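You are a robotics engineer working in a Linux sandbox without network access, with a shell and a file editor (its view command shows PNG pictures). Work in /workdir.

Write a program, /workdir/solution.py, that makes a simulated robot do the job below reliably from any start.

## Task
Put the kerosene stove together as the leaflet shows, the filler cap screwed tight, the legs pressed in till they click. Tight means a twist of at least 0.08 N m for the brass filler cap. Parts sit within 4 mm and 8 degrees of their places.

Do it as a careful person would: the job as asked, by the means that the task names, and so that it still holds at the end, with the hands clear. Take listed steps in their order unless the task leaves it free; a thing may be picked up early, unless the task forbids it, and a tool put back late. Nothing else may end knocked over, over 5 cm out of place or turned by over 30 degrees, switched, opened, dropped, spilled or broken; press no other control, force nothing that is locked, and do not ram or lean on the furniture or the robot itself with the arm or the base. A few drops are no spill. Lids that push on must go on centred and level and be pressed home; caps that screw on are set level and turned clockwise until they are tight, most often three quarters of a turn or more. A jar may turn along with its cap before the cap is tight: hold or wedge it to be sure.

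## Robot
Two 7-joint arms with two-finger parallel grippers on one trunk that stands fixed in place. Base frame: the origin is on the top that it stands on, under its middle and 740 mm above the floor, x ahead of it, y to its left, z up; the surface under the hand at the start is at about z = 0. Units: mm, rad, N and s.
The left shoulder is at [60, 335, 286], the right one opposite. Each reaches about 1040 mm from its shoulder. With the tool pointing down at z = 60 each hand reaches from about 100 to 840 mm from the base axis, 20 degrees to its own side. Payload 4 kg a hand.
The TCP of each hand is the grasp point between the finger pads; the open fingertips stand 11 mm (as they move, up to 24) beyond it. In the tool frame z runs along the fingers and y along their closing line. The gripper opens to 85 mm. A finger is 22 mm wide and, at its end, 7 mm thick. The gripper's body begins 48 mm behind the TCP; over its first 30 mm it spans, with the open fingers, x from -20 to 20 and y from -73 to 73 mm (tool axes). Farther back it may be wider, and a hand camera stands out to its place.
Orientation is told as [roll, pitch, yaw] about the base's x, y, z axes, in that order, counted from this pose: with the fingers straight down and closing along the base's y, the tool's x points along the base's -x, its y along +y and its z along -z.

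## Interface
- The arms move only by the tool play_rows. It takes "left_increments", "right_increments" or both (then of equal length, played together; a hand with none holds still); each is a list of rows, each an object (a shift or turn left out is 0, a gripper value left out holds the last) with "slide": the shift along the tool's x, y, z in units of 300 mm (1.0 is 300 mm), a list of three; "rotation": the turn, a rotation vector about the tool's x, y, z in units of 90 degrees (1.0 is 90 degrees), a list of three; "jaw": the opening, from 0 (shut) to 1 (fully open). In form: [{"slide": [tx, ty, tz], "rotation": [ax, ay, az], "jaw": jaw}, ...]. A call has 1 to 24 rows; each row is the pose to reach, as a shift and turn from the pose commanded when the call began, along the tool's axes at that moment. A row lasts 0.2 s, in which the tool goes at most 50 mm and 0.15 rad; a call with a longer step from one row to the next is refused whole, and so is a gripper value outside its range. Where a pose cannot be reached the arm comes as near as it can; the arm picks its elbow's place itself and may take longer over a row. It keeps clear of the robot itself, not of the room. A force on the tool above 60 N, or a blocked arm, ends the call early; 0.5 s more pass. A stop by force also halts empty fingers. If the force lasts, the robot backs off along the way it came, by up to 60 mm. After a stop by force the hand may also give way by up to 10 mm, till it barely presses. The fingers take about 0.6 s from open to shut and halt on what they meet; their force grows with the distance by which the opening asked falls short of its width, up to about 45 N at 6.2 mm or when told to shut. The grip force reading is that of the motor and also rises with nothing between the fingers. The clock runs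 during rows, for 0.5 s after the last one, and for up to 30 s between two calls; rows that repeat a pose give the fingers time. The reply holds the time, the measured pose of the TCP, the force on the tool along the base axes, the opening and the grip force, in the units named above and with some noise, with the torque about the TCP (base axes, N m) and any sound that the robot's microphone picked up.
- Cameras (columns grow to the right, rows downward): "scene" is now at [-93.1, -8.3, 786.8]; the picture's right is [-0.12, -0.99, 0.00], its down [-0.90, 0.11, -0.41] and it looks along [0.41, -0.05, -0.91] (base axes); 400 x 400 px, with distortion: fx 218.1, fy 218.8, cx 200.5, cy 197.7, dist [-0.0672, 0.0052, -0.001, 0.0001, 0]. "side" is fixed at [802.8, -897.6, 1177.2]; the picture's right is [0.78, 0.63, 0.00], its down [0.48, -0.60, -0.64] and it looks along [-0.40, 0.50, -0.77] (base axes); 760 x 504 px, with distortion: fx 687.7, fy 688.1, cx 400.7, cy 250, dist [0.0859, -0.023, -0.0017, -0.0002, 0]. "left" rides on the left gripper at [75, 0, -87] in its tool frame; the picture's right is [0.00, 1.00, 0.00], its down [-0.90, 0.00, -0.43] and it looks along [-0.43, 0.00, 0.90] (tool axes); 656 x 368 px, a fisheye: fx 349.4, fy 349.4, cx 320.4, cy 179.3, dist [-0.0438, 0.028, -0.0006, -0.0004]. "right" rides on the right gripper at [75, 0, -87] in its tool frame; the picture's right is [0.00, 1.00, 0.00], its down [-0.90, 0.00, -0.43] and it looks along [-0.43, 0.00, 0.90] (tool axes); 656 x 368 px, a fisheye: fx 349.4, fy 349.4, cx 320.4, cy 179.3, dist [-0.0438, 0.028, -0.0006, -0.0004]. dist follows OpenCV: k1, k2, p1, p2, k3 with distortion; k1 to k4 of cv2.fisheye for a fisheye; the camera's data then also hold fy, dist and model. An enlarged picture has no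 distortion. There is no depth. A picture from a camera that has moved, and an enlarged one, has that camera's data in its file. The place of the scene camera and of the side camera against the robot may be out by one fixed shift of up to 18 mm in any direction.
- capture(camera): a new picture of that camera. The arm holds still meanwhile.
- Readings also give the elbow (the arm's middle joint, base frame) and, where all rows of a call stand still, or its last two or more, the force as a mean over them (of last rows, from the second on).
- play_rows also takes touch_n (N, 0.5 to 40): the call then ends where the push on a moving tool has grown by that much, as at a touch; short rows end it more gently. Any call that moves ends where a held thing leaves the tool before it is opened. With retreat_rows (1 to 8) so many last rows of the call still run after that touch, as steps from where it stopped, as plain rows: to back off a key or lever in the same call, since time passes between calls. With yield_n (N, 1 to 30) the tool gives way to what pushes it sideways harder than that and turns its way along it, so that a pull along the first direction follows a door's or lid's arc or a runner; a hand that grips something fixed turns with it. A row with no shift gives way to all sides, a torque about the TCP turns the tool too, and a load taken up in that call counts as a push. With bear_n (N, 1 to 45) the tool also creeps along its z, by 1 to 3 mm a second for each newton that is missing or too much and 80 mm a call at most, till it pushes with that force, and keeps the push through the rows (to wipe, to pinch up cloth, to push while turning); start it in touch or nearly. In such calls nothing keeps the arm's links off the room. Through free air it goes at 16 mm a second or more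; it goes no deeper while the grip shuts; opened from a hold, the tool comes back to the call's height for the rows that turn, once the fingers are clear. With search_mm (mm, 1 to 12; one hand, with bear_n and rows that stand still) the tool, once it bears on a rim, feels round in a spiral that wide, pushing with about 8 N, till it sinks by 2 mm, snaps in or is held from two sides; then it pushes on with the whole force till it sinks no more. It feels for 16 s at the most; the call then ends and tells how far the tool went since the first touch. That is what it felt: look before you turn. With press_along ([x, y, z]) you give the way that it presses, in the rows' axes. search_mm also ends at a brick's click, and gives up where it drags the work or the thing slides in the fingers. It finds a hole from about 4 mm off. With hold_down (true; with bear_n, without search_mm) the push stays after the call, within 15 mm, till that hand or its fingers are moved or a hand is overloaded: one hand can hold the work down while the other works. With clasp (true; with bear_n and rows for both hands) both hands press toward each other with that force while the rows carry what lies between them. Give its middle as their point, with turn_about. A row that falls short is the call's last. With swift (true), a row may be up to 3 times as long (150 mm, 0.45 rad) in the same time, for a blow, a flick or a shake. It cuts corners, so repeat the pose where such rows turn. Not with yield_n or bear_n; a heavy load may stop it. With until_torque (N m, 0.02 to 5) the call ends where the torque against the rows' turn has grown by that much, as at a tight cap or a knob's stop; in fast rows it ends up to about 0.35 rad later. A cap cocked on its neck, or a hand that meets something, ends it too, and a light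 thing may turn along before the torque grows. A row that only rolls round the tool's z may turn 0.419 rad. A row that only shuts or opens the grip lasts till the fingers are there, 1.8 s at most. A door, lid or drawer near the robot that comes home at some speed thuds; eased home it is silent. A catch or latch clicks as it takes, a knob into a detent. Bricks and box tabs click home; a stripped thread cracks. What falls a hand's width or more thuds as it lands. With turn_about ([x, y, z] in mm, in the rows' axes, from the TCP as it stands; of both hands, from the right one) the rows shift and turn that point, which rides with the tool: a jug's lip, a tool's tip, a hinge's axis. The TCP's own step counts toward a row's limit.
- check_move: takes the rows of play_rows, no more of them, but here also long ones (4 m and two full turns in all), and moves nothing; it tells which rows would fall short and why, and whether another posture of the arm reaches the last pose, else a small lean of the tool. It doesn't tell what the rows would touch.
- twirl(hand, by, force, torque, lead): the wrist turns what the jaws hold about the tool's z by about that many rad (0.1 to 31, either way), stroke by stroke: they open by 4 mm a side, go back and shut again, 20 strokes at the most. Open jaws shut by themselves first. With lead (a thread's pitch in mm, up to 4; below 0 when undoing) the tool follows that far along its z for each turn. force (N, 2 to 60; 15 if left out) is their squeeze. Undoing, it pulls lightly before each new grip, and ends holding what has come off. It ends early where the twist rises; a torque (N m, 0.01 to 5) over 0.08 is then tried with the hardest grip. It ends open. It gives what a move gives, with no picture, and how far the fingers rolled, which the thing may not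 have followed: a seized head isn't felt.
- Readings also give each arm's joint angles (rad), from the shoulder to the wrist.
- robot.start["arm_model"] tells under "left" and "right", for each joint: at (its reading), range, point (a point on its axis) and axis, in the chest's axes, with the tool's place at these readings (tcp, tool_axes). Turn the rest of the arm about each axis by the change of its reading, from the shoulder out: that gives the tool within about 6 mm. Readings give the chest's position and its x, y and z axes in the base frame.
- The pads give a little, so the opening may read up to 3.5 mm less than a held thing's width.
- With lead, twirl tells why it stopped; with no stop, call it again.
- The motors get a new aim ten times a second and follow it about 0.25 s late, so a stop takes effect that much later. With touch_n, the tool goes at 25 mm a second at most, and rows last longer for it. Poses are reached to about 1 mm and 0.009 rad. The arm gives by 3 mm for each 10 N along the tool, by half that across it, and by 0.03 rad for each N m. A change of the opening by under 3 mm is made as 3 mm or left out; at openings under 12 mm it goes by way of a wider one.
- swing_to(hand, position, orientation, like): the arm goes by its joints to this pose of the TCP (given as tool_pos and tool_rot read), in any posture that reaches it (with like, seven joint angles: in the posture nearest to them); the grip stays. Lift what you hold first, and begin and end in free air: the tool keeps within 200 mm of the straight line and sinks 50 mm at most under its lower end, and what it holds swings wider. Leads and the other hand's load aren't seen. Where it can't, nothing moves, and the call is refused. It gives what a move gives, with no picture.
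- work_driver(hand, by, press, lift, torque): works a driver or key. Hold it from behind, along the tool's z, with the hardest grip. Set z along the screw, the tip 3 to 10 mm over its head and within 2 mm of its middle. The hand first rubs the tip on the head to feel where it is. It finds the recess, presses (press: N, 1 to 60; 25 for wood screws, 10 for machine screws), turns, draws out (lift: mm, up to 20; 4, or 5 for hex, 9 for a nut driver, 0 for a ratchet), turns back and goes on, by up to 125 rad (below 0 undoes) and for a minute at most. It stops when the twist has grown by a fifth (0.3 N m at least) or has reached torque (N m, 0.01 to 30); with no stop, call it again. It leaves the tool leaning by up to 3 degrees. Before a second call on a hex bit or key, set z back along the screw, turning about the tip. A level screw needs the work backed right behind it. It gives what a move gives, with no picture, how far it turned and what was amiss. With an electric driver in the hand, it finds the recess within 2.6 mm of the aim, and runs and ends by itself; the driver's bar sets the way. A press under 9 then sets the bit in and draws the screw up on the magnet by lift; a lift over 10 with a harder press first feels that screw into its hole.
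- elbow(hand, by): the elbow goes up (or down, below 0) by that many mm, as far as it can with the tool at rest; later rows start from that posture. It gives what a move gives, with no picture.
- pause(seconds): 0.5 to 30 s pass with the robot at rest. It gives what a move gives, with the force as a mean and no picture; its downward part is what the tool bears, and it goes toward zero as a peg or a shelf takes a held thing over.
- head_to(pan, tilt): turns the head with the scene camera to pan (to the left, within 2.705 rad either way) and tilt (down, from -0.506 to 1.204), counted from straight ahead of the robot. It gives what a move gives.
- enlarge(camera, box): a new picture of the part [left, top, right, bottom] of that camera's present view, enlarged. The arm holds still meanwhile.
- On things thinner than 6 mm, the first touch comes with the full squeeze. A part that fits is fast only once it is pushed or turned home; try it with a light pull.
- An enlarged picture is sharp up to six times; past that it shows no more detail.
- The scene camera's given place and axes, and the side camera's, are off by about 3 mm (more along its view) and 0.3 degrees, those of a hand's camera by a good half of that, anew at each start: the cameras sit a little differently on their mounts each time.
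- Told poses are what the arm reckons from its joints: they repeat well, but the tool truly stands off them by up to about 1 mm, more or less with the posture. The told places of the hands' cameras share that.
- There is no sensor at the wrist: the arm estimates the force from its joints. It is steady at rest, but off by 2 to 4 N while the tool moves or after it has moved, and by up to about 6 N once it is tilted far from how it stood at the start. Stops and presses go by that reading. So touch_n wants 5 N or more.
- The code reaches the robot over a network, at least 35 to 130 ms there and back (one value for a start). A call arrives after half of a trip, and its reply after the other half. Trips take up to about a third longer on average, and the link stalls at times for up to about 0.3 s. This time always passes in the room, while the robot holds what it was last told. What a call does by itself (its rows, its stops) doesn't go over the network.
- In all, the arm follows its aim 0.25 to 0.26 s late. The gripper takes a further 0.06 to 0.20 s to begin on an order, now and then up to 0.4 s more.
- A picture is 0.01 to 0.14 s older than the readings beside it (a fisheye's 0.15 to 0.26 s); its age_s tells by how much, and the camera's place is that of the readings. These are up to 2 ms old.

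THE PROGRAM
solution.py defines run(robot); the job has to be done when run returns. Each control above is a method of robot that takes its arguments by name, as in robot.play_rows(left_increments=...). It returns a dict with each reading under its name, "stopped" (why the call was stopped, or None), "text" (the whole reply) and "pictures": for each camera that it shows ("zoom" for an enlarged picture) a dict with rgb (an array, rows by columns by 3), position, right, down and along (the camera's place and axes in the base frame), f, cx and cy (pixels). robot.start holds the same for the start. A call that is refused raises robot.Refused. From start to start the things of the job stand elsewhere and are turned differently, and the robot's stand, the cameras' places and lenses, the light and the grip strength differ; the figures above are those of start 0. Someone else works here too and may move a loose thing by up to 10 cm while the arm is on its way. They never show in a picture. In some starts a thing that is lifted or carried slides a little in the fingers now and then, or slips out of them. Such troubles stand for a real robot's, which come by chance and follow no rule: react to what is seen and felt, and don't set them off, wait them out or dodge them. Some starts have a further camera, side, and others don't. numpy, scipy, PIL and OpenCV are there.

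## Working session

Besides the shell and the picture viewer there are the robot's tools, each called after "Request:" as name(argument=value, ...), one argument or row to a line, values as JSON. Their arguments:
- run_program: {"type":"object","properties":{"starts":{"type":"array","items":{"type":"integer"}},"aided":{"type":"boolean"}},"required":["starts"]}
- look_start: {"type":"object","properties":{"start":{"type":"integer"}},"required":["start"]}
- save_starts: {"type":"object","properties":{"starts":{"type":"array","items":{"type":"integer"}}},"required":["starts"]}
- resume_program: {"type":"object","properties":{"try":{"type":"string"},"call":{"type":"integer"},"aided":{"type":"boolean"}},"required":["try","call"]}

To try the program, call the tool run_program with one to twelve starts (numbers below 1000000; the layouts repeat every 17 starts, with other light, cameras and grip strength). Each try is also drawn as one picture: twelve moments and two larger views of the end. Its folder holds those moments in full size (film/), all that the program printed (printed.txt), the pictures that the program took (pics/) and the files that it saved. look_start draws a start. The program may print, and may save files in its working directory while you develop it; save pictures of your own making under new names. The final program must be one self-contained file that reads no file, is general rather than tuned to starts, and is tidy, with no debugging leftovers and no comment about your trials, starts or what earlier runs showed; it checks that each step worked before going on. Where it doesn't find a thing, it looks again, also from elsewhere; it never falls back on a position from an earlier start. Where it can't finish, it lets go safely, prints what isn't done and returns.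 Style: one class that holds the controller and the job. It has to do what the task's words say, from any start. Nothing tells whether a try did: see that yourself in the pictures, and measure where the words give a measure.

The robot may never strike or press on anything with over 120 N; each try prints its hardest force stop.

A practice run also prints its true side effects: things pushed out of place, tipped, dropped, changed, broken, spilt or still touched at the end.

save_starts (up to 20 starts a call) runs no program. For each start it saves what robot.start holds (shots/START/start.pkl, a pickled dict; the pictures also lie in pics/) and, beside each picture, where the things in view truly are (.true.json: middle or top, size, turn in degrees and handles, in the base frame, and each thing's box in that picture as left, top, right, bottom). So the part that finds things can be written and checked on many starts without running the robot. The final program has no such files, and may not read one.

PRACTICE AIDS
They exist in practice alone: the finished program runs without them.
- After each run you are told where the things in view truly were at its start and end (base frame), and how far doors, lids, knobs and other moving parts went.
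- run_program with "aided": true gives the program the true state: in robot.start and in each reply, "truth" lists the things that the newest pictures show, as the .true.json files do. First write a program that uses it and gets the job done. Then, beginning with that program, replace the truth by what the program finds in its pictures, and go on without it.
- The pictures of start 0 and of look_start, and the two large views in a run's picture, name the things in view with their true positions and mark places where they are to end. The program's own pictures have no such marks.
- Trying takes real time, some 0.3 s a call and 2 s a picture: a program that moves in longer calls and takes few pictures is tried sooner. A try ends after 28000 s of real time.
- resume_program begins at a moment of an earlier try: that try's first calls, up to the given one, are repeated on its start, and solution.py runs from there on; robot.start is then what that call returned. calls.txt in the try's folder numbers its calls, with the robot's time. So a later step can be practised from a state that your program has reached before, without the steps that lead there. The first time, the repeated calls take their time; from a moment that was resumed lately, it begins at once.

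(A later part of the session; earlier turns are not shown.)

```bash
cd /workdir/dev; cat src/c_arm.py src/d_grips.py
```

```text
# ---------------------------------------------------------------- arm kinematics

def arm_geometry(model, chest):
    """An arm's joints with all its readings at zero."""
    points, axes = np.array(model["point"] + [model["tcp"]]), np.array(model["axis"])
    tool = np.array(model["tool_axes"]).T
    for joint in reversed(range(7)):
        back = turn(axes[joint], -model["at"][joint])
        points[joint + 1:] = (points[joint + 1:] - points[joint]) @ back.T + points[joint]
        axes[joint + 1:], tool = axes[joint + 1:] @ back.T, back @ tool
    return Record(points=points + chest, axes=axes.round(), tool=tool.round(), limits=np.array(model["range"]))


def forward(arm, joints):
    """For each set of joint angles, the places of the joints and the pose of the tool."""
    joints = np.atleast_2d(joints)
    rotation, places = np.eye(3), [np.tile(arm.points[0], (len(joints), 1))]
    for joint in range(7):
        rotation = rotation @ turn(arm.axes[joint], joints[:, joint])
        places.append(places[-1] + rotation @ (arm.points[joint + 1] - arm.points[joint]))
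    return np.stack(places, 1), frame(places[-1], rotation @ arm.tool)


def postures(arm, tool):
    """Joint angles that reach a tool pose, and for each set how awkward it is."""
    upper, fore, wrist = np.diff(arm.points[[1, 3, 5, 7], 2])
    aim = tool[:3, 3] - wrist * tool[:3, 2] - arm.points[1]
    if not 240 < np.linalg.norm(aim) < upper + fore - 6:
        return np.zeros((0, 7)), np.zeros(0)
    swivel, flip, fold = (grid.ravel() for grid in np.meshgrid(np.arange(-60, 61, 15) * DEG, (1, -1), (1, -1)))
    aim = np.tile(aim, (len(swivel), 1))
    for _ in range(3):
        span = np.linalg.norm(aim, axis=1, keepdims=True)
        line, span = aim / span, np.clip(span, upper - fore + 1, upper + fore - 0.01)
        up = Z - line * line[:, 2:]
        up /= np.linalg.norm(up, axis=1, keepdims=True)
        out = np.cos(swivel)[:, None] * up + np.sin(swivel)[:, None] * np.cross(line, up)
        along = (upper ** 2 - fore ** 2 + span ** 2) / (2 * span)
        elbow = along * line + np.sqrt(upper ** 2 - along ** 2) * out
        q1, q2 = np.arctan2(flip * elbow[:, 1], flip * elbow[:, 0]), flip * np.arccos(np.clip(elbow[:, 2] / upper, -1, 1))
        shoulder = turn(Z, q1) @ turn(Y, q2)
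        forearm = np.einsum("nji,nj->ni", shoulder, line * span - elbow) / fore
        q3, q4 = np.arctan2(forearm[:, 1], forearm[:, 0]), np.arccos(np.clip(forearm[:, 2], -1, 1))
        rest = np.swapaxes(shoulder @ turn(Z, q3) @ turn(Y, q4), 1, 2) @ tool[:3, :3] @ arm.tool.T
        q5, q6 = np.arctan2(fold * rest[:, 1, 2], fold * rest[:, 0, 2]), fold * np.arccos(np.clip(rest[:, 2, 2], -1, 1))
        q7 = np.arctan2(fold * rest[:, 2, 1], -fold * rest[:, 2, 0])
        joints = np.stack([q1, q2, q3, q4, q5, q6, q7], 1) * arm.axes.sum(1)
        miss = tool[:3, 3] - forward(arm, joints)[1][:, :3, 3]
        aim = aim + miss
    room = np.minimum(joints - arm.limits[:, 0], arm.limits[:, 1] - joints).min(1)
    awkward = 2 * swivel ** 2 + 3 * np.maximum(0.4 - room, 0) + 0.4 * (np.abs(q3) + np.abs(q5)) + (fold < 0)
    good = (np.linalg.norm(miss, axis=1) < 2) & (room > 0.06)
    return joints[good], awkward[good]


def arm_balls(places):
    """The centres and radii of balls that cover an arm, from the places of its joints."""
    links = [(places[:, 0] * (1, 1, 0), places[:, 1], 6), (places[:, 1], places[:, 3], 8),
             (places[:, 3], places[:, 5], 7), (places[:, 5], places[:, 6], 4)]
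    centres = np.concatenate([np.linspace(a, b, count, axis=1) for a, b, count in links], 1)
    return centres, np.repeat([52.0, 58.0, 52.0, 46.0], [count for _, _, count in links])


def arm_things(arm, joints):
    """An arm's links as things that stand in the way."""
    places = forward(arm, joints)[0][0]
    ends = [places[0] * (1, 1, 0), *places[[1, 3, 5, 6]]]
    return [Record(kind="arm", model=model, pose=frame(a, Rotation.align_vectors([b - a], [Z])[0].as_matrix()))
            for model, a, b in zip(LINKS, ends, ends[1:])]


def tool_pose(position, yaw, lean=0.0):
    """The tool pointing down with its camera looking toward yaw, its fingers leaning that way."""
    return frame(position, turn(Z, yaw) @ turn(Y, -lean) @ DOWN)


# ---------------------------------------------------------------- grips

LEANS = (0, 15, 30, 45, 60, 70, 80, 90)
BEYOND = (105, 120, 135, 150, 165, 180)


def both_ways(leans):
    return sorted({side * lean * DEG for lean in leans for side in (1, -1)})


def pinch(at, width, spare, yaw=0.0, leans=LEANS, past=7.0, rise=5.0, cost=0.0):
    """Grips on a point of a part that is so wide there, with the fingertips reaching past it.

    spare is by how much the fingers open beyond that width to come and go.  As they lean,
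    their hold rises along the part.
    """
    return [Record(tool=tool_pose(np.array(at) + rise * abs(np.sin(lean)) * Z, yaw, lean)
                   @ frame((0, 0, past - finger_reach(width))), width=width, spare=spare, cost=cost)
            for lean in both_ways(leans)]


def nip(at, width, spare, bite, yaw=0.0, leans=(70, 80, 90), cost=1.0):
    """Grips on a slim part that lies on its side: a corner of the fingers reaches bite past its axis."""
    grips = []
    for lean in both_ways(leans):
        sine, cosine = abs(np.sin(lean)), np.cos(lean) + 1e-9
        corner = (bite * np.sign(lean), 0, (min(bite * sine / cosine, 22 * sine) - bite * cosine / sine) / 2)
        tool = tool_pose(at + turn(Z, yaw) @ corner, yaw, lean) @ frame((11 * np.sign(lean), 0, -finger_reach(width)))
        grips.append(Record(tool=tool, width=width, spare=spare, cost=cost + 2 * cosine))
    return grips


def endwise(length, bite):
    """A grip on the two ends of a slim part that lies on its side."""
    tool = frame(length / 2 * Z, turn(X, np.pi / 2)) @ frame((0, 0, bite - finger_reach(length)))
    return [Record(tool=tool, width=length, spare=10, cost=4.0)]


GRIPS = {
    "cap": pinch((0, 0, 12), 26.8, 12) + pinch((0, 0, 7), 26.8, 12, leans=(45, 90) + BEYOND, past=3, rise=0, cost=1),
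    "wick": (pinch((0, 0, 50), 7.8, 9) + nip((0, 0, 52), 7.8, 9, 2.9) + nip((0, 0, 29), 7.8, 9, 2.9)
             + pinch((0, 0, 29), 7.8, 9, leans=LEANS[4:], past=5, rise=0, cost=1) + endwise(58, 2.9)),
    "narrow tube": pinch((0, 0, 62), 48.2, 14) + pinch((0, 22.3, 75), 6, 9, leans=LEANS[:3], cost=3),
    "spreader": pinch((0, 0, 18), 16, 12) + pinch((0, 0, 10), 50, 12, leans=LEANS + BEYOND, rise=0, cost=2),
    "wide tube": [grip for side in (1, -1) for grip in pinch((0, 44.3 * side, 84.5), 5.5, 8, leans=LEANS[:2])
                  + pinch((0, 43.3 * side, 80), 7.5, 12, leans=LEANS[2:5], rise=0, cost=1)],
    "leg": pinch((0, 0, 91), 13, 9) + [grip for z in (105, 75, 45) for grip in nip((0, 0, z), 13, 9, 5.8, leans=LEANS[3:])],
    "ring": [grip for angle in np.array([0, 30, 60, 90]) * DEG for side in (-90, 90)
             for grip in pinch(polar(71.4, angle, 8.2), 41.2, 12, angle + side * DEG, LEANS[:4])],
    "rest": [grip for yaw in (0, np.pi) for grip in pinch((-3, 0, 20), 8.9, 10, yaw)
             + pinch((0, 0, 14), 8.9, 10, yaw, LEANS[3:] + BEYOND, past=2, rise=0, cost=2)
             + nip((-10.5, 0, 26.5), 43, 10, 3.5, yaw + np.pi / 2, LEANS[3:], cost=2)
             + nip((-10.5, 0, 26.5), 43, 10, 9, yaw + np.pi / 2, LEANS[2:], cost=2)],
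}
TURNING_GRIP = pinch((0, 0, 13), 26.8, 10, leans=(0,))[0]
PRESSING_GRIP = pinch((0, 0, 134.5), 7.6, 12, leans=(0,))[0]
```

```bash
cd /workdir/dev; sed -n 1,300p src/e_class.py
```

```text
# ---------------------------------------------------------------- the job

class StoveBuilder:
    """Drives both arms to put the stove together."""

    def __init__(self, robot):
        self.robot, self.now = robot, robot.start
        self.arms = {hand: arm_geometry(self.now["arm_model"][hand], self.now["chest position"]) for hand in HANDS}
        self.pillars = {hand: arm_things(arm, np.zeros(7))[:2] for hand, arm in self.arms.items()}
        self.lenses = {hand: self.now["pictures"][hand] for hand in HANDS}
        self.mounts = {hand: inverse(self.tool(hand)) @ camera_pose(self.lenses[hand]) for hand in HANDS}
        self.corrections = {hand: np.eye(4) for hand in HANDS}
        self.calibrated = set()
        self.table = table_outline(self.now["pictures"]["scene"])
        self.bounds = elbow_room(self.table)
        self.tank, self.things, self.lost = new_thing("tank"), [], []
        self.held, self.way_out = dict.fromkeys(HANDS), dict.fromkeys(HANDS, Z)
        self.steps = [Record(kind=kind, base=base, place=place, depth=depth, part=None, done=False, tries=0)
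                      for kind, base, place, depth in STEPS]
        self.goals, self.shunned = [], []
        self.moved, self.snapped = True, False

    # ------------------------------------------------------------ readings and moves

    def act(self, control, **arguments):
        """Call a control that moves something, keep its readings, and see that no load has slipped out."""
        self.now = getattr(self.robot, control)(**arguments)
        self.moved = control != "pause"
        self.snapped |= "snap" in self.now["text"]
        for hand, part in self.held.items():
            if part:
                part.pose = self.tool(hand) @ part.in_hand
                if self.opening(hand) < 0.4 * part.grip.width:
                    self.held[hand] = None
                    self.lose(part)
                    raise RuntimeError(f"the {part.kind} slipped out of the {hand} hand")
        return self.now

    def attempt(self, step, *arguments):
        """Whether a step works.  If not, the pose last gone to is shunned from then on."""
        try:
            step(*arguments)
        except (RuntimeError, self.robot.Refused) as trouble:
            print(trouble)
            self.shunned += self.goals[-1:]
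            return False
        return True

    def dislike(self, hand, tool):
        """A cost for tool poses that are like, or right under, those at which something went wrong."""
        return 3 * sum(side == hand and np.linalg.norm((pose - tool)[:2, 3]) < 30 and np.abs(pose - tool)[:3, :3].max() < 0.4
                       for side, pose in self.shunned)

    def tool(self, hand):
        rotation = Rotation.from_euler("xyz", self.now[hand + "_tool_rot"]).as_matrix() @ DOWN
        return frame(self.now[hand + "_tool_pos"], rotation)

    def joints(self, hand):
        return np.array(self.now[hand + "_joint angles"])

    def opening(self, hand):
        return self.now[hand + "_gripper_width"]

    def rows(self, hand, goal, step):
        """Rows that take the tool straight to a pose, with steps of at most that many mm."""
        move = inverse(self.tool(hand)) @ goal
        rotation = Rotation.from_matrix(move[:3, :3]).as_rotvec()
        count = int(min(24, max(np.linalg.norm(move[:3, 3]) / step, np.linalg.norm(rotation) / 0.12) + 1))
        return [{"slide": (move[:3, 3] * part / 300).tolist(), "rotation": (rotation * part / (np.pi / 2)).tolist()}
                for part in np.arange(1, count + 1) / count]

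    def line(self, hand, goal, step=30.0, **options):
        """Move straight to a pose.  Gives why the move was stopped, or None."""
        return self.act("play_rows", **{hand + "_increments": self.rows(hand, goal, step)}, **options)["stopped"]

    def reach(self, hand, goal, tolerance=2.0, point=(0, 0, 0)):
        """Move straight to a pose through free air, and correct till a point of the tool frame is there."""
        for _ in range(4):
            tool = self.tool(hand)
            miss = carried(goal, point) - carried(tool, point)
            askew = Rotation.from_matrix(goal[:3, :3] @ tool[:3, :3].T).magnitude() > 0.013
            if not askew and np.linalg.norm(miss * (1, 1, 0.4)) < tolerance:
                return
            stopped = self.line(hand, goal if askew else shifted(tool, miss * (1 if np.abs(miss).max() > 1.2 else 0.7)))
            if stopped:
                raise RuntimeError(f"the {hand} hand was stopped: {stopped}")
        if np.linalg.norm(self.tool(hand)[:3, 3] - goal[:3, 3]) > 4:
            raise RuntimeError(f"the {hand} hand fell short")

    def push(self, hand, shift, step, touch):
        """Go straight by a shift until the force has grown by touch.  Gives how many mm were left."""
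        goal = shifted(self.tool(hand), shift)
        self.line(hand, goal, step, touch_n=touch)
        return (goal - self.tool(hand))[:3, 3] @ unit(shift)

    def roll(self, hand, angle, step, lead=0.0):
        """Turn the tool about its z, following a thread of that lead."""
        angles = np.linspace(0, angle, int(abs(angle) / step) + 2)[1:]
        rows = [{"slide": [0, 0, lead * a / (2 * np.pi) / 300], "rotation": [0, 0, a / (np.pi / 2)]} for a in angles.tolist()]
        if self.act("play_rows", **{hand + "_increments": rows})["stopped"]:
            raise RuntimeError(f"the {hand} hand was stopped: {self.now['stopped']}")

    def set_jaw(self, hand, opening):
        self.act("play_rows", **{hand + "_increments": [{"jaw": float(np.clip(opening / 85, 0, 1))}] * 2})

    # ------------------------------------------------------------ paths

    def body(self, hand):
        """An arm's links and its gripper as things."""
        gripper = Record(kind="hand", model=hand_model(round(self.opening(hand))), pose=self.tool(hand))
        return arm_things(self.arms[hand], self.joints(hand)) + [gripper]

    def standing(self, *but):
        """The things that are in no hand, but for those named."""
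        return [thing for thing in self.things if not any(thing is other for other in (*but, *self.held.values()))]

    def of_kind(self, kind):
        return [thing for thing in self.things if thing.kind == kind]

    def stove(self, *but):
        """The tank and the parts that are on it, but for those named."""
        return [self.tank] + [thing for thing in self.standing(self.tank, *but) if thing.fitted]

    def floor(self):
        """The height above which the hands miss the things whose places are not known."""
        return max((sought.model.high[2] + 20 for sought in self.lost), default=0.0)

    def from_walls(self, places):
        """For each set of places of an arm's joints, how far the arm stays inside its bounds."""
        return -(outside(self.bounds, places[:, 3:]) + (58, 52, 52, 100, 75)).max(1)

    def room(self, hand, joints, other_arm, floor=0.0):
        """The least distances from an arm with its load, over the postures: to the things, and to the robot or the walls."""
        places, tools = forward(self.arms[hand], joints)
        points = hand_model(round(self.opening(hand))).skin[::5]
        if self.held[hand]:
            points = np.vstack([points, carried(self.held[hand].in_hand, self.held[hand].model.skin[::5])])
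        points, things, robot = carried(tools, points), self.standing(), [MAST, *other_arm]
        balls, radii = arm_balls(places)
        return np.array([
            min(gap(points, things), gap(balls[:, 6:], things, radii[6:]), points[..., 2].min() - floor),
            min(gap(points, [self.pillars[hand][0], *robot], 8.0), gap(balls[:, 6:], robot, radii[6:] + 8),
                self.from_walls(places).min())])

    def posture(self, hand, tool, near):
        """The handiest joint angles for a tool pose when coming from others, and their cost."""
        joints, cost = postures(self.arms[hand], tool)
        if len(joints):
            cost = cost + np.abs(joints - near) @ (0.2, 0.2, 0.2, 0.2, 0.2, 0.2, 0.1)
            cost[self.from_walls(forward(self.arms[hand], joints)[0]) < 15] = np.inf
        return (joints[cost.argmin()], cost.min()) if np.isfinite(cost).any() else (None, np.inf)

    def sweep(self, first, last):
        """The postures that a swing goes through."""
        return np.linspace(first, last, int(np.abs(last - first) @ (25, 25, 15, 20, 12, 12, 6)) + 2)

    def route(self, hand, here, goal, other_arm):
        """A free way from a posture to a tool pose: how far to rise first, and the postures to swing through."""
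        start, at_start = forward(self.arms[hand], here)[1][0], self.room(hand, here, other_arm)
        shoulder = self.arms[hand].points[1]
        middle = (start[:3, 3] + goal[:3, 3]) / 2 - shoulder
        detours = [None] + [tool_pose(shoulder + polar(400, np.arctan2(middle[1], middle[0]) * share, 90), yaw)
                            for share in (1, 0) for yaw in (np.pi, np.pi / 2, -np.pi / 2)]
        for detour in detours:
            close = []
            for height in np.arange(min(start[2, 3], goal[2, 3]), 420, 30):
                rise, above = max(0, height - start[2, 3]), shifted(goal, Z * max(0, height - goal[2, 3]))
                stops = [here if rise < 1 else self.posture(hand, shifted(start, rise * Z), here)[0]]
                for pose in (detour, above, goal):
                    if pose is not None and stops[-1] is not None:
                        stops.append(self.posture(hand, pose, stops[-1])[0])
                if stops[-1] is None or np.abs(stops[-1] - stops[-2])[[3, 5, 6]].max() > 1.2:
                    continue
                up, *swings, down = (self.sweep(a, b) for a, b in zip([here, *stops], stops))
                at_goal = np.maximum(self.room(hand, stops[-1], other_arm), (-np.inf, 4))
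                at_ends = self.room(hand, np.vstack([up, down]), other_arm)
                if any(at_ends < np.minimum(np.minimum(at_start, at_goal) - 1, 4)):
                    break
                free = self.room(hand, np.vstack(swings), other_arm, self.floor())
                if free[0] > 1 and all(free > np.minimum(at_ends - 1.5, 14)):
                    close.append((free[0], rise, swings))
                    if free[0] > 14:
                        break
            if close:
                return max(close, key=lambda way: way[0])[1:]
        return None

    def can_get(self, hand, here, goal):
        """Whether there is a way from a posture to a tool pose once the other arm has moved aside."""
        return self.route(hand, here, goal, self.pillars[OTHER[hand]]) is not None

    def travel(self, hand, goal):
        """Bring the tool to a pose by a free way, moving the other arm aside if need be."""
        self.goals.append((hand, goal))
        route = self.route(hand, self.joints(hand), goal, self.body(OTHER[hand]))
        if route is None:
            self.park(OTHER[hand], goal)
            route = self.route(hand, self.joints(hand), goal, self.body(OTHER[hand]))
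        if route is None:
            raise RuntimeError(f"the {hand} hand has no free way")
        self.follow(hand, route, goal)

    def swing(self, hand, first, last):
        """Go from one posture to another by the joints or, where the robot will not, in short straight moves."""
        tools = forward(self.arms[hand], np.linspace(first, last, int(np.abs(last - first).max() / 0.2) + 2))[1]
        angles = Rotation.from_matrix(tools[-1, :3, :3] @ DOWN).as_euler("xyz")
        try:
            self.act("swing_to", hand=hand, position=tools[-1, :3, 3].tolist(), orientation=angles.tolist(), like=last.tolist())
        except self.robot.Refused:
            for tool in tools[1:]:
                self.reach(hand, tool, 5.0)
        else:
            if self.now["stopped"]:
                raise RuntimeError(f"the {hand} hand was stopped: {self.now['stopped']}")

    def follow(self, hand, route, goal):
        rise, paths = route
        self.reach(hand, shifted(self.tool(hand), rise * Z), 5.0)
        for path in paths:
            stops = np.linspace(path[0], path[-1], int(np.abs(path[-1] - path[0])[:6].max() / 1.1) + 2)
            for first, last in zip(stops, stops[1:]):
                self.swing(hand, first, last)
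        self.reach(hand, goal, 3.0)

    def park(self, hand, *busy):
        """Take an arm up and away from the stove and from the poses that the other one needs."""
        other_arm, shoulder, choices = self.body(OTHER[hand]), self.arms[hand].points[1], []
        avoided = np.array([pose[:3, 3] for pose in busy] + [thing.pose[:3, 3] for thing in self.of_kind("tank")])
        for bearing in np.arange(-30, 106, 15) * DEG * np.sign(shoulder[1]):
            for radius in (260, 340):
                place = shoulder + polar(radius, bearing, 105)
                apart = np.linalg.norm((avoided - place)[:, :2], axis=1).min(initial=420)
                for yaw in np.arange(0, 360, 45) * DEG:
                    tool = tool_pose(place, yaw)
                    joints, cost = self.posture(hand, tool, self.joints(hand))
                    if joints is not None and self.room(hand, joints, other_arm).min() > 15:
                        choices.append((cost - apart / 60, len(choices), tool))
        for _, _, tool in sorted(choices)[:15]:
            route = self.route(hand, self.joints(hand), tool, other_arm)
            if route:
                return self.follow(hand, route, tool)
        raise RuntimeError(f"the {hand} arm cannot get out of the way")

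    def take_turn(self, hand, *busy):
        """See that the other arm leaves this one room at the stove and at the poses."""
        other = OTHER[hand]
        tool = self.tool(other)
        places = [pose[:3, 3] for pose in busy] + [thing.pose[:3, 3] for thing in self.of_kind("tank")]
        if tool[2, 3] < 330 or any(np.linalg.norm((place - tool[:3, 3])[:2]) < 300 for place in places):
            self.park(other, *busy)

    # ------------------------------------------------------------ looking

    def eye(self, hand, tool):
        return tool @ self.mounts[hand] @ self.corrections[hand]

    def view(self, hand, points=None):
        """A picture of a hand's camera: all of it, or enlarged around some points."""
        if self.moved:
            self.act("pause", seconds=0.5)
        if points is None:
            picture, scale = self.robot.capture(camera=hand)["pictures"][hand], 1.0
        else:
            picture = self.robot.enlarge(camera=hand, box=self.window(hand, points))["pictures"]["zoom"]
            scale = min(1.0, np.linalg.norm(points.mean(0) - picture["position"]) / picture["f"] / FINEST)
        robot = [MAST, *self.body(OTHER[hand]), *[self.body(hand)[k] for k in (0, 1, 4)]]
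        return Record(rgb=cv2.resize(picture["rgb"], None, fx=scale, fy=scale, interpolation=cv2.INTER_AREA),
                      pose=camera_pose(picture) @ self.corrections[hand], f=picture["f"] * scale,
                      centre=(picture["cx"] * scale - 0.5, picture["cy"] * scale - 0.5), robot=robot, cache={},
                      fisheye=picture["dist"] if picture.get("model") == "fisheye" else None)

    def window(self, hand, points):
        """The box of a hand camera's picture that holds the points."""
        lens = self.lenses[hand]
        whole = Record(pose=self.eye(hand, self.tool(hand)), f=lens["f"], centre=(lens["cx"], lens["cy"]), fisheye=lens["dist"])
        pixels, size = project(whole, points), np.array(lens["rgb"].shape[1::-1])
        low, high = np.clip(pixels.min(0), 0, size), np.clip(pixels.max(0), 0, size)
        half = np.minimum(max((high - low).max() / 2 + 6, 50), size / 2)
        middle = np.clip((low + high) / 2, half, size - half)
        return [int(value) for value in (*(middle - half), *(middle + half))]

    def around(self, thing, margin):
        """Points that span a thing and a margin around it."""
        return np.vstack([surface(thing)[::3] + margin * way for way in (X, -X, Y, -Y)])

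    def vantage(self, target, spot, hands=HANDS, sides=()):
        """The hand and tool pose that best bring a target, in plain sight, to a spot of the tool frame.

        It is seen from above, or from one of the directions given as sides.
        """
        choices = []
        for hand in hands:
            for lean in np.array([0, -20, 20, -40, 40]) * DEG:
                for yaw in np.arange(0, 360, 30) * DEG:
                    tool = tool_pose(target, yaw, lean) @ frame(-np.array(spot))
                    joints, cost = self.posture(hand, tool, self.joints(hand))
                    if joints is not None:
                        sight = self.eye(hand, tool)[:3, 3] - target
```

```bash
cd /workdir/dev; sed -n 301,490p src/e_class.py
```

```text
                        cost += min((8 * angle_between(sight, side) for side in sides), default=2 * angle_between(sight, Z))
                        cost += np.linalg.norm(target - self.arms[hand].points[1]) / 150 + self.dislike(hand, tool)
                        choices.append((cost, len(choices), hand, tool, joints))
        probes = target + np.array([(0, 0, 0), (12, 0, 0), (-12, 0, 0), (0, 12, 0), (0, -12, 0)])
        blockers = [MAST, *self.standing(), *(pillar[0] for pillar in self.pillars.values())]
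        for _, _, hand, tool, joints in sorted(choices):
            if self.room(hand, joints, self.pillars[OTHER[hand]], self.floor()).min() > 20 \
                    and hidden(probes, self.eye(hand, tool)[:3, 3], blockers).mean() < 0.5 \
                    and self.can_get(hand, self.joints(hand), tool):
                return hand, tool
        return None, None

    def go_to_see(self, target, spot, hands=HANDS, sides=()):
        """Take a camera to a vantage on a target.  Gives its hand."""
        for _ in range(3):
            hand, tool = self.vantage(target, spot, hands, sides)
            if hand and self.attempt(self.take_turn, hand, tool, frame(target)) and self.attempt(self.travel, hand, tool):
                return hand
        raise RuntimeError("a place cannot be looked at")

    def look_from(self, sides, target, distance, points):
        """An enlarged picture of some points, taken that far from a target and from one of the sides."""
        return self.view(self.go_to_see(target, (0, 0, distance), sides=sides), points)

    # ------------------------------------------------------------ finding things

    def overlook(self, near=None):
        """Pictures of the table from high up and from a place outward, each of what the earlier ones show least."""
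        spots = grid(self.table, 50) + 15 * Z
        interest = np.ones(len(spots))
        if near is not None:
            interest = 0.02 + np.exp(-((spots - near)[:, :2] ** 2).sum(1) / 120 ** 2)
        closeness = np.exp(-((spots[:, None] - spots) ** 2).sum(2) / (200 if near is None else 90) ** 2)
        for _ in range(22):
            best = (closeness @ interest).argmax()
            interest = interest * (1 - 0.6 * closeness[best])
            hand, tool = self.vantage(spots[best], (-90, 0, 345))
            if hand and self.attempt(self.travel, hand, tool):
                view = self.view(hand)
                interest = interest * (1 - 0.9 * clarity(view, spots, self.things))
                yield view

    def find(self, sought, views, more):
        """Whether some pictures of the table, or else more, show a lost group, and a closer look bears that out."""
        batch = list(views)
        while True:
            guesses = [guess for view in batch for guess in search(sought, [view], self.things, self.table)
                       if guess.merit > SURE / 2 and guess.shown > 0.6]
            fresh = (guess for guess in sorted(guesses, key=lambda guess: -guess.merit)
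                     if all(np.linalg.norm(middle(guess) - middle(tried)) > 20 for tried in sought.tried))
            for guess in islice(fresh, min(len(batch) + 1, 3)):
                sought.tried.append(guess)
                if self.attempt(self.examine, sought, guess):
                    return True
            batch = list(islice(more, 1))
            if not batch:
                return False
            views += batch

    def admit(self, found, pose):
        """Note a lost group as being at a pose."""
        self.things += found.members
        self.lost = [sought for sought in self.lost if sought is not found]
        for member, place in zip(found.members, found.places):
            member.pose = pose @ place
            if member.kind in REVERSIBLE and member.pose[2, 2] < -0.1:
                member.pose = upended(member)

    def examine(self, sought, guess):
        """Look closely, and from its broad side, where a lost group seems to be, and note it if it is there."""
        centre, size = middle(guess), sought.model.size
        spreads, axes = np.linalg.eigh(np.cov(surface(guess)[:, :2].T))
        across = np.append(axes[:, 0], 0) * 0.8 * (spreads[1] > 1.6 * spreads[0])
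        away = max(140 + size / 3, self.floor() + 60 - crown(guess)[2])
        view = self.look_from([Z + across, Z - across], crown(guess), away, self.around(guess, 20 + size / 8))
        poses = [twisted(guess.pose, np.array([0, 0, 0, 0, 0, yaw]), centre) for yaw in np.arange(0, 360, 60) * DEG]
        sights = [seen for seen in search(sought, [view], self.things, square(centre, 0.8 * size + 15), poses)
                  if seen.merit > SURE and seen.shown > 0.7 and np.linalg.norm(middle(seen) - centre) < 10 + size / 3]
        if not sights:
            raise RuntimeError(f"no {sought.kind} is where one seemed to be")
        self.admit(sought, max((seen for seen in sights if seen.merit > 0.7 * sights[0].merit),
                               key=lambda seen: seen.support).pose)

    def hunt(self, sought, near):
        """Look from all round for a part that may lie on or against others near a place, and note the likeliest sight."""
        if np.linalg.norm((near - middle(self.tank))[:2]) < 125:
            near = (near + 2 * middle(self.tank)) / 3
        radius = 115 + sought.model.size / 4
        around = [thing for thing in self.things if thing.kind != "leaflet"
                  and np.linalg.norm((middle(thing) - near)[:2]) < radius + 30]
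        target = np.append(near[:2], max([crown(thing)[2] for thing in around], default=20))
        points = np.array([near * (1, 1, 0) + polar(radius, angle, z) for angle in range(7) for z in (0, target[2] + 20)])
        views = [self.look_from([polar(0.7, angle, 1)], target, 200, points) for angle in np.array([45, 135, 225, 315]) * DEG]
        for view in views if around else ():
            register(view, around, self.standing(*around))
        guesses = [sought.pose, sought.members[0].origin]
        sought.sights.append(search_anywhere(sought.model, views, self.things, near, radius, guesses))

    def miss(self, sought):
        """Note that a group of things has to be looked for."""
        self.things = [thing for thing in self.things if not any(thing is member for member in sought.members)]
        self.lost.append(sought)

    def lose(self, part):
        """Note that a part has to be looked for by itself."""
        self.miss(group([part]))
        part.fitted, part.strayed, part.block, part.relaid = False, False, None, 0
        for step in self.steps:
            if step.part is part:
                step.part, step.done = None, False

    def doubt(self, thing, trouble="is not where it was"):
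        """Give up on a thing's place: first together with all that it stands on, the next time by itself."""
        if thing is self.tank or (thing.fitted and not thing.doubts):
            self.miss(group(self.stove()))
        elif thing.block and not thing.doubts:
            self.miss(group([thing.block] + [pin for pin in self.things if pin.block is thing.block]))
        else:
            self.lose(thing)
        thing.doubts += 1
        raise RuntimeError(f"the {thing.kind} {trouble}")

    def retrieve(self, sought):
        """Find a lost group again: near its last place, then all over the table, and a part also among other things."""
        pictures, part, can_fall = self.overlook(middle(sought)), sought.members[0], sought.kind in STANCES
        sought.stances, sought.tried, sought.sights = STANCES.get(sought.kind, sought.stances), [], []

        def unsure(merit):
            return all(seen.merit < merit for seen in sought.sights)

        if self.find(sought, [], islice(pictures, 2)):
            return
        if can_fall:
            self.attempt(self.hunt, sought, middle(sought))
        if (unsure(2 * SURE) or part.doubts > 1) and self.find(sought, [], pictures):
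            return
        for likely in [self.tank, *sorted(sought.tried, key=lambda guess: -guess.merit)[:2]]:
            if can_fall and unsure(2 * SURE):
                self.attempt(self.hunt, sought, middle(likely))
        if unsure(SURE):
            raise RuntimeError(f"the {sought.kind} cannot be found")
        self.admit(sought, max(sought.sights, key=lambda seen: seen.merit).pose)
        part.strayed = True

    def survey(self):
        """Look over the table and find what is on it: large things first, as bits of them resemble the small ones."""
        for hand in HANDS:
            self.set_jaw(hand, 85)
            self.line(hand, shifted(self.tool(hand), Z * max(0, 370 - self.tool(hand)[2, 3])))
        singles = ("ring", "wide tube", "narrow tube", "spreader", "cap", "rest", "rest", "rest")
        self.lost = [group([new_thing("leaflet")]), stand("leg"), group([self.tank]), stand("wick"),
                     *(group([new_thing(kind)]) for kind in singles)]
        leaflet, views, pictures = self.lost[0], [], self.overlook()
        for view in pictures:
            views.append(view)
            sights = search(leaflet, views, [], self.table) if len(views) >= 8 else []
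            if sights and sights[0].merit > SURE * 8 / len(views) and sights[0].shown > 0.8:
                break
        else:
            raise RuntimeError("the leaflet cannot be found")
        self.admit(leaflet, sights[0].pose)
        for sought in list(self.lost):
            if self.find(sought, views, pictures) and sought.kind == "tank":
                all(self.attempt(self.calibrate, hand) for hand in HANDS)

    def calibrate(self, hand):
        """Find how a camera truly sits on its hand, by turning it above the tank."""
        tank, sights = self.tank, []
        self.go_to_see(crown(tank), (0, 0, 190), [hand])
        wrist, others = self.joints(hand), self.standing(tank)
        for last in sorted((-2.0, 0.0, 2.0), key=lambda angle: -angle * np.sign(wrist[6])):
            joints = np.append(wrist[:6], last + 0.5 * np.sign(wrist[6]))
            self.travel(hand, forward(self.arms[hand], joints)[1][0])
            view = self.view(hand, carried(tank.pose, [polar(98, angle, 60) for angle in np.arange(0, 6.3, 0.4)]))
            seen = Record(model=tank.model, pose=tank.pose)
            if fit([view], seen, others, freedom_of([7 * X, 7 * Y, 4 * Z], [2 * DEG * Z])) > 0.3:
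                sights.append((view, seen))
        if len(sights) < 3:
            self.doubt(tank)
        tank.pose, change = hand_eye(sights, others, shifted(sights[-1][1].pose, -Z * sights[-1][1].pose[2, 3]))
        self.corrections[hand] = self.corrections[hand] @ change
        self.calibrated.add(hand)
```

```bash
cd /workdir/dev; sed -n 1,270p src/f_parts.py
```

```text
    # ------------------------------------------------------------ choosing a grip

    def hold(self, hand, part, poses, grip, near, costs=0.0, taking=False):
        """The handiest way to hold a part by a grip at one of the poses, in reach and touching nothing."""
        shut = hand_model(round(grip.width)).skin
        costs = np.repeat(np.broadcast_to(costs, len(poses)), len(spins(part.model)))
        poses = (np.array(poses)[:, None] @ spins(part.model)).reshape(-1, 4, 4)
        tools = poses @ grip.tool
        tilts = np.arccos(np.clip(-tools[:, 2, 2], -1, 1))
        level = np.minimum(carried(poses, part.model.skin)[..., 2].min(1), 0)
        fair = (tilts < 95 * DEG) & (np.abs(tools[:, 2, 1]) < 0.75) & ((shut @ tools[:, 2, :3].T).min(0) + tools[:, 2, 3] > level + 0.3)
        costs, choices, best = costs + 4 * tilts + 4 * np.abs(tools[:, 2, 1]), [], None
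        for number in [k for k in np.argsort(costs) if fair[k]][:48]:
            joints, cost = self.posture(hand, tools[number], near)
            if joints is not None:
                choices.append(Record(cost=cost + costs[number], tool=tools[number], pose=poses[number], joints=joints))
        for choice in sorted(choices, key=lambda choice: choice.cost):
            if best and best.cost <= choice.cost:
                break
            if self.vet(hand, part, grip, choice, taking) and (not best or choice.cost < best.cost) \
                    and self.can_get(hand, near, shifted(choice.tool, 70 * choice.way)):
                best = choice
        return best

    def vet(self, hand, part, grip, hold, taking):
        """Whether the hand can get to a hold and away.  Notes the ways in and out, and adds to its cost."""
        others, tool, itself = self.standing(part), hold.tool, Record(model=part.model, pose=hold.pose)
        fingers = carried(tool, hand_model(round(grip.width + grip.spare)).skin)
        balls, radii = arm_balls(forward(self.arms[hand], hold.joints)[0])
        pillar = self.pillars[OTHER[hand]]
        from_robot = min(gap(fingers, [MAST, self.pillars[hand][0]], reach=35), gap(fingers + [[0 * Z], [150 * Z]], pillar, 3.0),
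                         gap(balls[:, 6:], [MAST, *pillar], radii[6:] + 6))
        if from_robot < 12 or gap(balls[:, 6:], others, radii[6:]) < 11 \
                or gap(carried(tool, hand_model(round(grip.width)).skin), others, reach=1) < 0.3:
            return False
        hold.cost += (35 - from_robot) / 10 + self.dislike(hand, tool)

        def room_along(way):
            if self.posture(hand, shifted(tool, 110 * way), hold.joints)[0] is None:
                return 0.0
            swept = fingers + np.array([0, 12, 30, 60])[:, None, None] * way
            return min(gap(swept, others, reach=12), 4 * gap(swept, [itself], reach=3) + 1)

        back, up = -tool[:3, 2], unit(Z - tool[:3, 1] * tool[2, 1]) if taking else Z
        free = above = room_along(up)
        hold.way, hold.lift = up, Z
        if taking and back @ up < 0.99:
            behind = room_along(back)
            if behind > min(above, 3):
                hold.way, free = back, behind
            if part.strayed and (above < 1 or gap(surface(part) + 20 * Z, others) < -2):
                hold.lift, above = back, behind
                hold.cost += 3 * (gap(surface(part) + 20 * back, others) < -2)
        foot = carried(hold.pose, sole(part.model)) + 12 * Z
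        hold.cost += (12 - free) / 4 + 4 * hidden(foot, self.eye(hand, tool)[:3, 3], others).mean()
        return min(free, above) > 1

    def plan(self, part, targets, costs):
        """The hand, the grip and the holds with which to take a part and to put it at one of the targets."""
        poses = [part.pose]
        if part.kind in REVERSIBLE and part.pose[2, 2] < 0.7:
            poses.append(upended(part))

        def least(grip, ends, more=0.0):
            tools = np.array(ends)[:, None] @ spins(part.model) @ grip.tool
            return (4 * np.arccos(np.clip(-tools[..., 2, 2], -1, 1)).min(1) + more).min()

        best, enough = None, np.inf
        for bound, _, grip in sorted((grip.cost + least(grip, poses) + least(grip, targets, costs), number, grip)
                                     for number, grip in enumerate(GRIPS[part.kind])):
            if bound > enough:
                break
            for hand in HANDS:
                take = self.hold(hand, part, poses, grip, self.joints(hand), taking=True)
                put = take and self.hold(hand, part, targets, grip, take.joints, costs)
                if put and (not best or grip.cost + take.cost + put.cost < best.cost):
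                    best = Record(cost=grip.cost + take.cost + put.cost, hand=hand, grip=grip, take=take, put=put)
                    enough = min(enough, bound + 4.5, best.cost - 1)
        return best

    def free_spots(self, part):
        """A few clear places on the table, near a part, at which both hands are at ease."""
        spots = grid(self.table, 25)
        obstacles = [MAST, *self.standing(part), *(pillar[0] for pillar in self.pillars.values())]
        taken = np.vstack([surface(thing)[::4, :2] for thing in obstacles])
        room = np.minimum(cKDTree(taken).query(spots[:, :2])[0], -outside(self.table, spots) - 50) - part.model.size / 2
        stretch = sum(np.abs(np.linalg.norm((spots - arm.points[1])[:, :2], axis=1) - 430) for arm in self.arms.values())
        away = np.linalg.norm((spots - middle(part))[:, :2], axis=1)
        merit = 4 * np.minimum(room, 75) - 0.3 * stretch - 0.2 * np.abs(away - 120) - np.maximum(250 - spots[:, 0], 0)
        for _ in range(4):
            spot = spots[merit.argmax()]
            merit[np.linalg.norm(spots - spot, axis=1) < 110] = -np.inf
            yield spot

    def plan_aside(self, part):
        """A plan for laying a part down at a clear place, as nearly upright as can be."""
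        stances = [frame(rotation=turn(Z, yaw)) @ shifted(stance, -carried(stance, part.model.centre) * (1, 1, 0))
                   for stance in STANCES[part.kind]
                   for yaw in np.arange(0, 360, 45 if part.model.fold or abs(stance[2, 2]) < 0.99 else 360) * DEG]
        costs = 8.0 * np.arccos([stance[2, 2] for stance in stances])
        plans = (self.plan(part, [shifted(stance, spot) for stance in stances], costs) for spot in self.free_spots(part))
        return next((plan for plan in plans if plan), None)

    def plan_fitting(self, part, step, seat):
        """A plan for putting a part into a seat or, if that is deep, far enough for it to drop home."""
        targets = [seat, shifted(seat, (step.depth - 14) * Z)] if step.depth > 30 else [seat]
        return self.plan(part, targets, 6.0 * np.arange(len(targets)))

    def is_handy(self, part):
        """Whether a part can be taken from above by one of its usual grips."""
        return any(self.hold(hand, part, [part.pose], grip, self.joints(hand), taking=True)
                   for grip in GRIPS[part.kind] if grip.cost == 0 and grip.tool[2, 2] < -0.85 for hand in HANDS)

    def hemmed_in(self, step, seat):
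        """The loose parts that would no longer be handy once a step is done."""
        near = [part for part in self.things if part.kind in STANDING_UP and part.kind != step.kind and not part.fitted
                and part.relaid < 2 and np.linalg.norm((middle(part) - seat[:3, 3])[:2]) < 280]
        self.things.append(new_thing(step.kind, seat))
        near = [part for part in near if not self.is_handy(part)]
        self.things.pop()
        return [part for part in near if self.is_handy(part)]

    def choose(self, step, seat):
        """The part to move next for a step, a plan for it, and whether that only lays it down handier.

        So are laid down parts that the step would hem in, and those that cannot go straight to
        their seat, or only with the hand nearly level.
        """
        for part in self.hemmed_in(step, seat):
            if plan := self.plan_aside(part):
                return part, plan, True
        loose = sorted((thing for thing in self.of_kind(step.kind) if not thing.fitted),
                       key=lambda part: np.linalg.norm(middle(part) - seat[:3, 3]))
        for parts in ([part for part in loose if part.strayed], [part for part in loose if not part.strayed]):
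            steep = []
            for part in parts:
                plan = self.plan_fitting(part, step, seat)
                if plan and (plan.put.tool[2, 2] < -0.64 or part.relaid > 1 or part.kind not in STANDING_UP):
                    return part, plan, False
                steep += [(part, plan, False)] if plan else []
            for part in parts:
                if plan := self.plan_aside(part):
                    return part, plan, True
            if steep:
                return steep[0]
        return self.doubt(min(loose, key=lambda part: part.doubts), "cannot be reached")

    # ------------------------------------------------------------ taking and putting

    def sight(self, hand, thing, shift, earlier=()):
        """Look at a thing that stands within so many mm of where it is known, and note its place."""
        views = [*earlier, self.view(hand, self.around(thing, shift + 4))]
        seen = Record(model=thing.model, pose=thing.pose)
        freedom = np.vstack([on_table(thing, shift, shift * DEG), freedom_of([(1.2 if earlier else 0.3) * Z])])
        fit(views, seen, self.standing(thing), freedom)
        if refine(views[-1:], Record(**vars(seen)), self.standing(thing), freedom) < 0.3:
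            self.doubt(thing)
        thing.pose = seen.pose
        return views

    def straddle(self, hand, part, grip, way=Z):
        """Bring the open fingers round a part, coming against a way."""
        tips = carried(part.pose @ grip.tool, (0, 0, finger_reach(grip.width)))
        clear = min(((surface(part) - tips) @ way).max(), 45) + 8
        self.set_jaw(hand, grip.width + grip.spare)
        self.travel(hand, shifted(part.pose @ grip.tool, way * (clear + max(62, 115 - crown(part)[2]))))
        self.way_out[hand] = way
        views = self.sight(hand, part, 10)
        self.reach(hand, shifted(part.pose @ grip.tool, way * clear), 1.5)
        self.sight(hand, part, 2.5, views)
        self.reach(hand, shifted(part.pose @ grip.tool, way * clear), 0.7)
        left = (self.tool(hand) - part.pose @ grip.tool)[:3, 3] @ way
        if self.push(hand, -left * way, 4.0, 9) > 2.5:
            raise RuntimeError(f"the fingers ran into something at the {part.kind}")

    def grasp(self, hand, part, grip):
        self.set_jaw(hand, 0)
        if abs(self.opening(hand) - grip.width + 0.5) > 3.5:
            raise RuntimeError(f"the fingers did not shut on the {part.kind}")

    def pick(self, hand, part, grip, hold):
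        part.pose = hold.pose
        self.straddle(hand, part, grip, hold.way)
        self.grasp(hand, part, grip)
        part.origin, part.grip, part.in_hand = part.pose, grip, inverse(self.tool(hand)) @ part.pose
        part.in_hand[1, 3] = inverse(grip.tool)[1, 3]
        self.held[hand], width = part, self.opening(hand)
        if self.push(hand, hold.lift * (80 - 35 * hold.lift[2]), 10.0, 20) > 10 or abs(self.opening(hand) - width) > 3:
            raise RuntimeError(f"the {part.kind} did not come up with the hand")
        self.way_out[hand] = Z

    def ahead(self, hand, tool):
        """The level direction in which a hand's camera looks past the fingers."""
        level = unit(np.cross(tool[:3, 1], Z))
        return level * np.sign(level @ (tool - self.eye(hand, tool))[:3, 3])

    def outlook(self, hand, entry):
        """A pose of the held part near the one at which it enters its seat, from which the seat can be seen."""
        part, choices = self.held[hand], []
        mouth, tool = carried(entry, sole(part.model)), entry @ inverse(part.in_hand)
        gripper = hand_model(round(self.opening(hand)))
        for aside in (0, 10, 20, 35, -35, -60):
            for height in (15, 25, 40):
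                shift = aside * self.ahead(hand, tool) + height * Z
                load = [Record(model=part.model, pose=shifted(entry, shift)), Record(model=gripper, pose=shifted(tool, shift))]
                if aside == 0 or min(gap(surface(thing), self.standing()) for thing in load) > 6:
                    covered = hidden(mouth, self.eye(hand, load[1].pose)[:3, 3], load).mean()
                    choices.append((covered + np.linalg.norm(shift) / 150, len(choices), load[0].pose))
        return min(choices)[2]

    def see_in_hand(self, hand, view):
        """Note how the held part sits between the fingers, in which it may have slid or swung."""
        part, tool, sights = self.held[hand], self.tool(hand), []
        x, y, z = tool[:3, :3].T
        tips, across = carried(tool, (0, 0, finger_reach(part.grip.width) - 7)), np.cross(y, Z)
        for slid, swung in [(0, 0.0)] + [(slid, swung) for swung in (0.0, -0.3, 0.3, -0.6, 0.6) for slid in (3, 12, 21)]:
            seen = Record(model=part.model, pose=twisted(shifted(part.pose, -slid * Z), np.append(0 * y, swung * y), tips))
            slide, swing, rock = (5.0, 0.17, 0.03 + slid / 200) if slid else (1.0, 0.015, 0.012)
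            turns = [np.append(np.cross(axis, middle(seen) - tips), axis) for axis in (swing * y, rock * across)]
            support = fit([view], seen, self.standing(), np.vstack([freedom_of([1.2 * x, 1.8 * y, 1.2 * z, slide * Z]), *turns]))
            sights.append((support - 0.08 * (slid > 0), len(sights), seen.pose))
            if sights[-1][0] > 0.47:
                break
        support, _, pose = max(sights)
        if support < 0.25:
            raise RuntimeError(f"the {part.kind} does not sit in the hand as it did")
        part.pose, part.in_hand = pose, inverse(tool) @ pose

    def shift_stove(self, view, bases, shift, *others):
        """Fit some parts of the stove to a view, and note the whole as moved.  Gives their move, or None."""
        for size in (1, 3):
            seen = group(bases)
            freedom = freedom_of([size * shift * X, size * shift * Y, 1.5 * Z], [size * shift * 0.004 * Z])
            if fit([view], seen, [*self.standing(*bases), *others], freedom) > 0.3:
                change = seen.pose @ inverse(bases[0].pose)
                for thing in self.stove():
                    thing.pose = shifted(change @ thing.pose, -change[2, 3] * Z)
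                return change
        return self.doubt(bases[0])

    def aim(self, hand, bases, entry):
        """Look at the held part and at the things that take it.  Gives their move since they were last seen."""
        part = self.held[hand]
        mouth = carried(entry, sole(part.model))
        view = self.view(hand, np.vstack([self.around(part, 15), *(mouth + 35 * way for way in (X, -X, Y, -Y))]))
        self.see_in_hand(hand, view)
        return self.shift_stove(view, bases, 4, part)

    def hover(self, hand, pose, tolerance=2.0):
        """Move the held part straight to a pose."""
        part = self.held[hand]
        self.reach(hand, pose @ inverse(part.in_hand), tolerance, part.in_hand[:3, 3])

    def seat_as_held(self, hand, seat):
        """The turn of a seat at which the held part can be put in, as it now sits in the fingers."""
        part = self.held[hand]
        grip = Record(tool=inverse(part.in_hand), width=part.grip.width, spare=part.grip.spare)
        hold = self.hold(hand, part, [seat], grip, self.joints(hand))
        if not hold:
            raise RuntimeError(f"the {part.kind} has slid too far in the fingers")
        return hold.pose

    def insert(self, hand, bases, seat, depth):
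        """Lower the held part into a seat that it enters so many mm higher.

        After a miss it aims anew, a little farther or nearer, which is what the camera judges worst.
        """
        part, first, place = self.held[hand], min(depth, 8), inverse(self.tank.pose) @ shifted(seat, depth * Z)
        for farther in (0.0, 0.0, 0.0, 1.4, -1.4, 2.8, -2.8):
```

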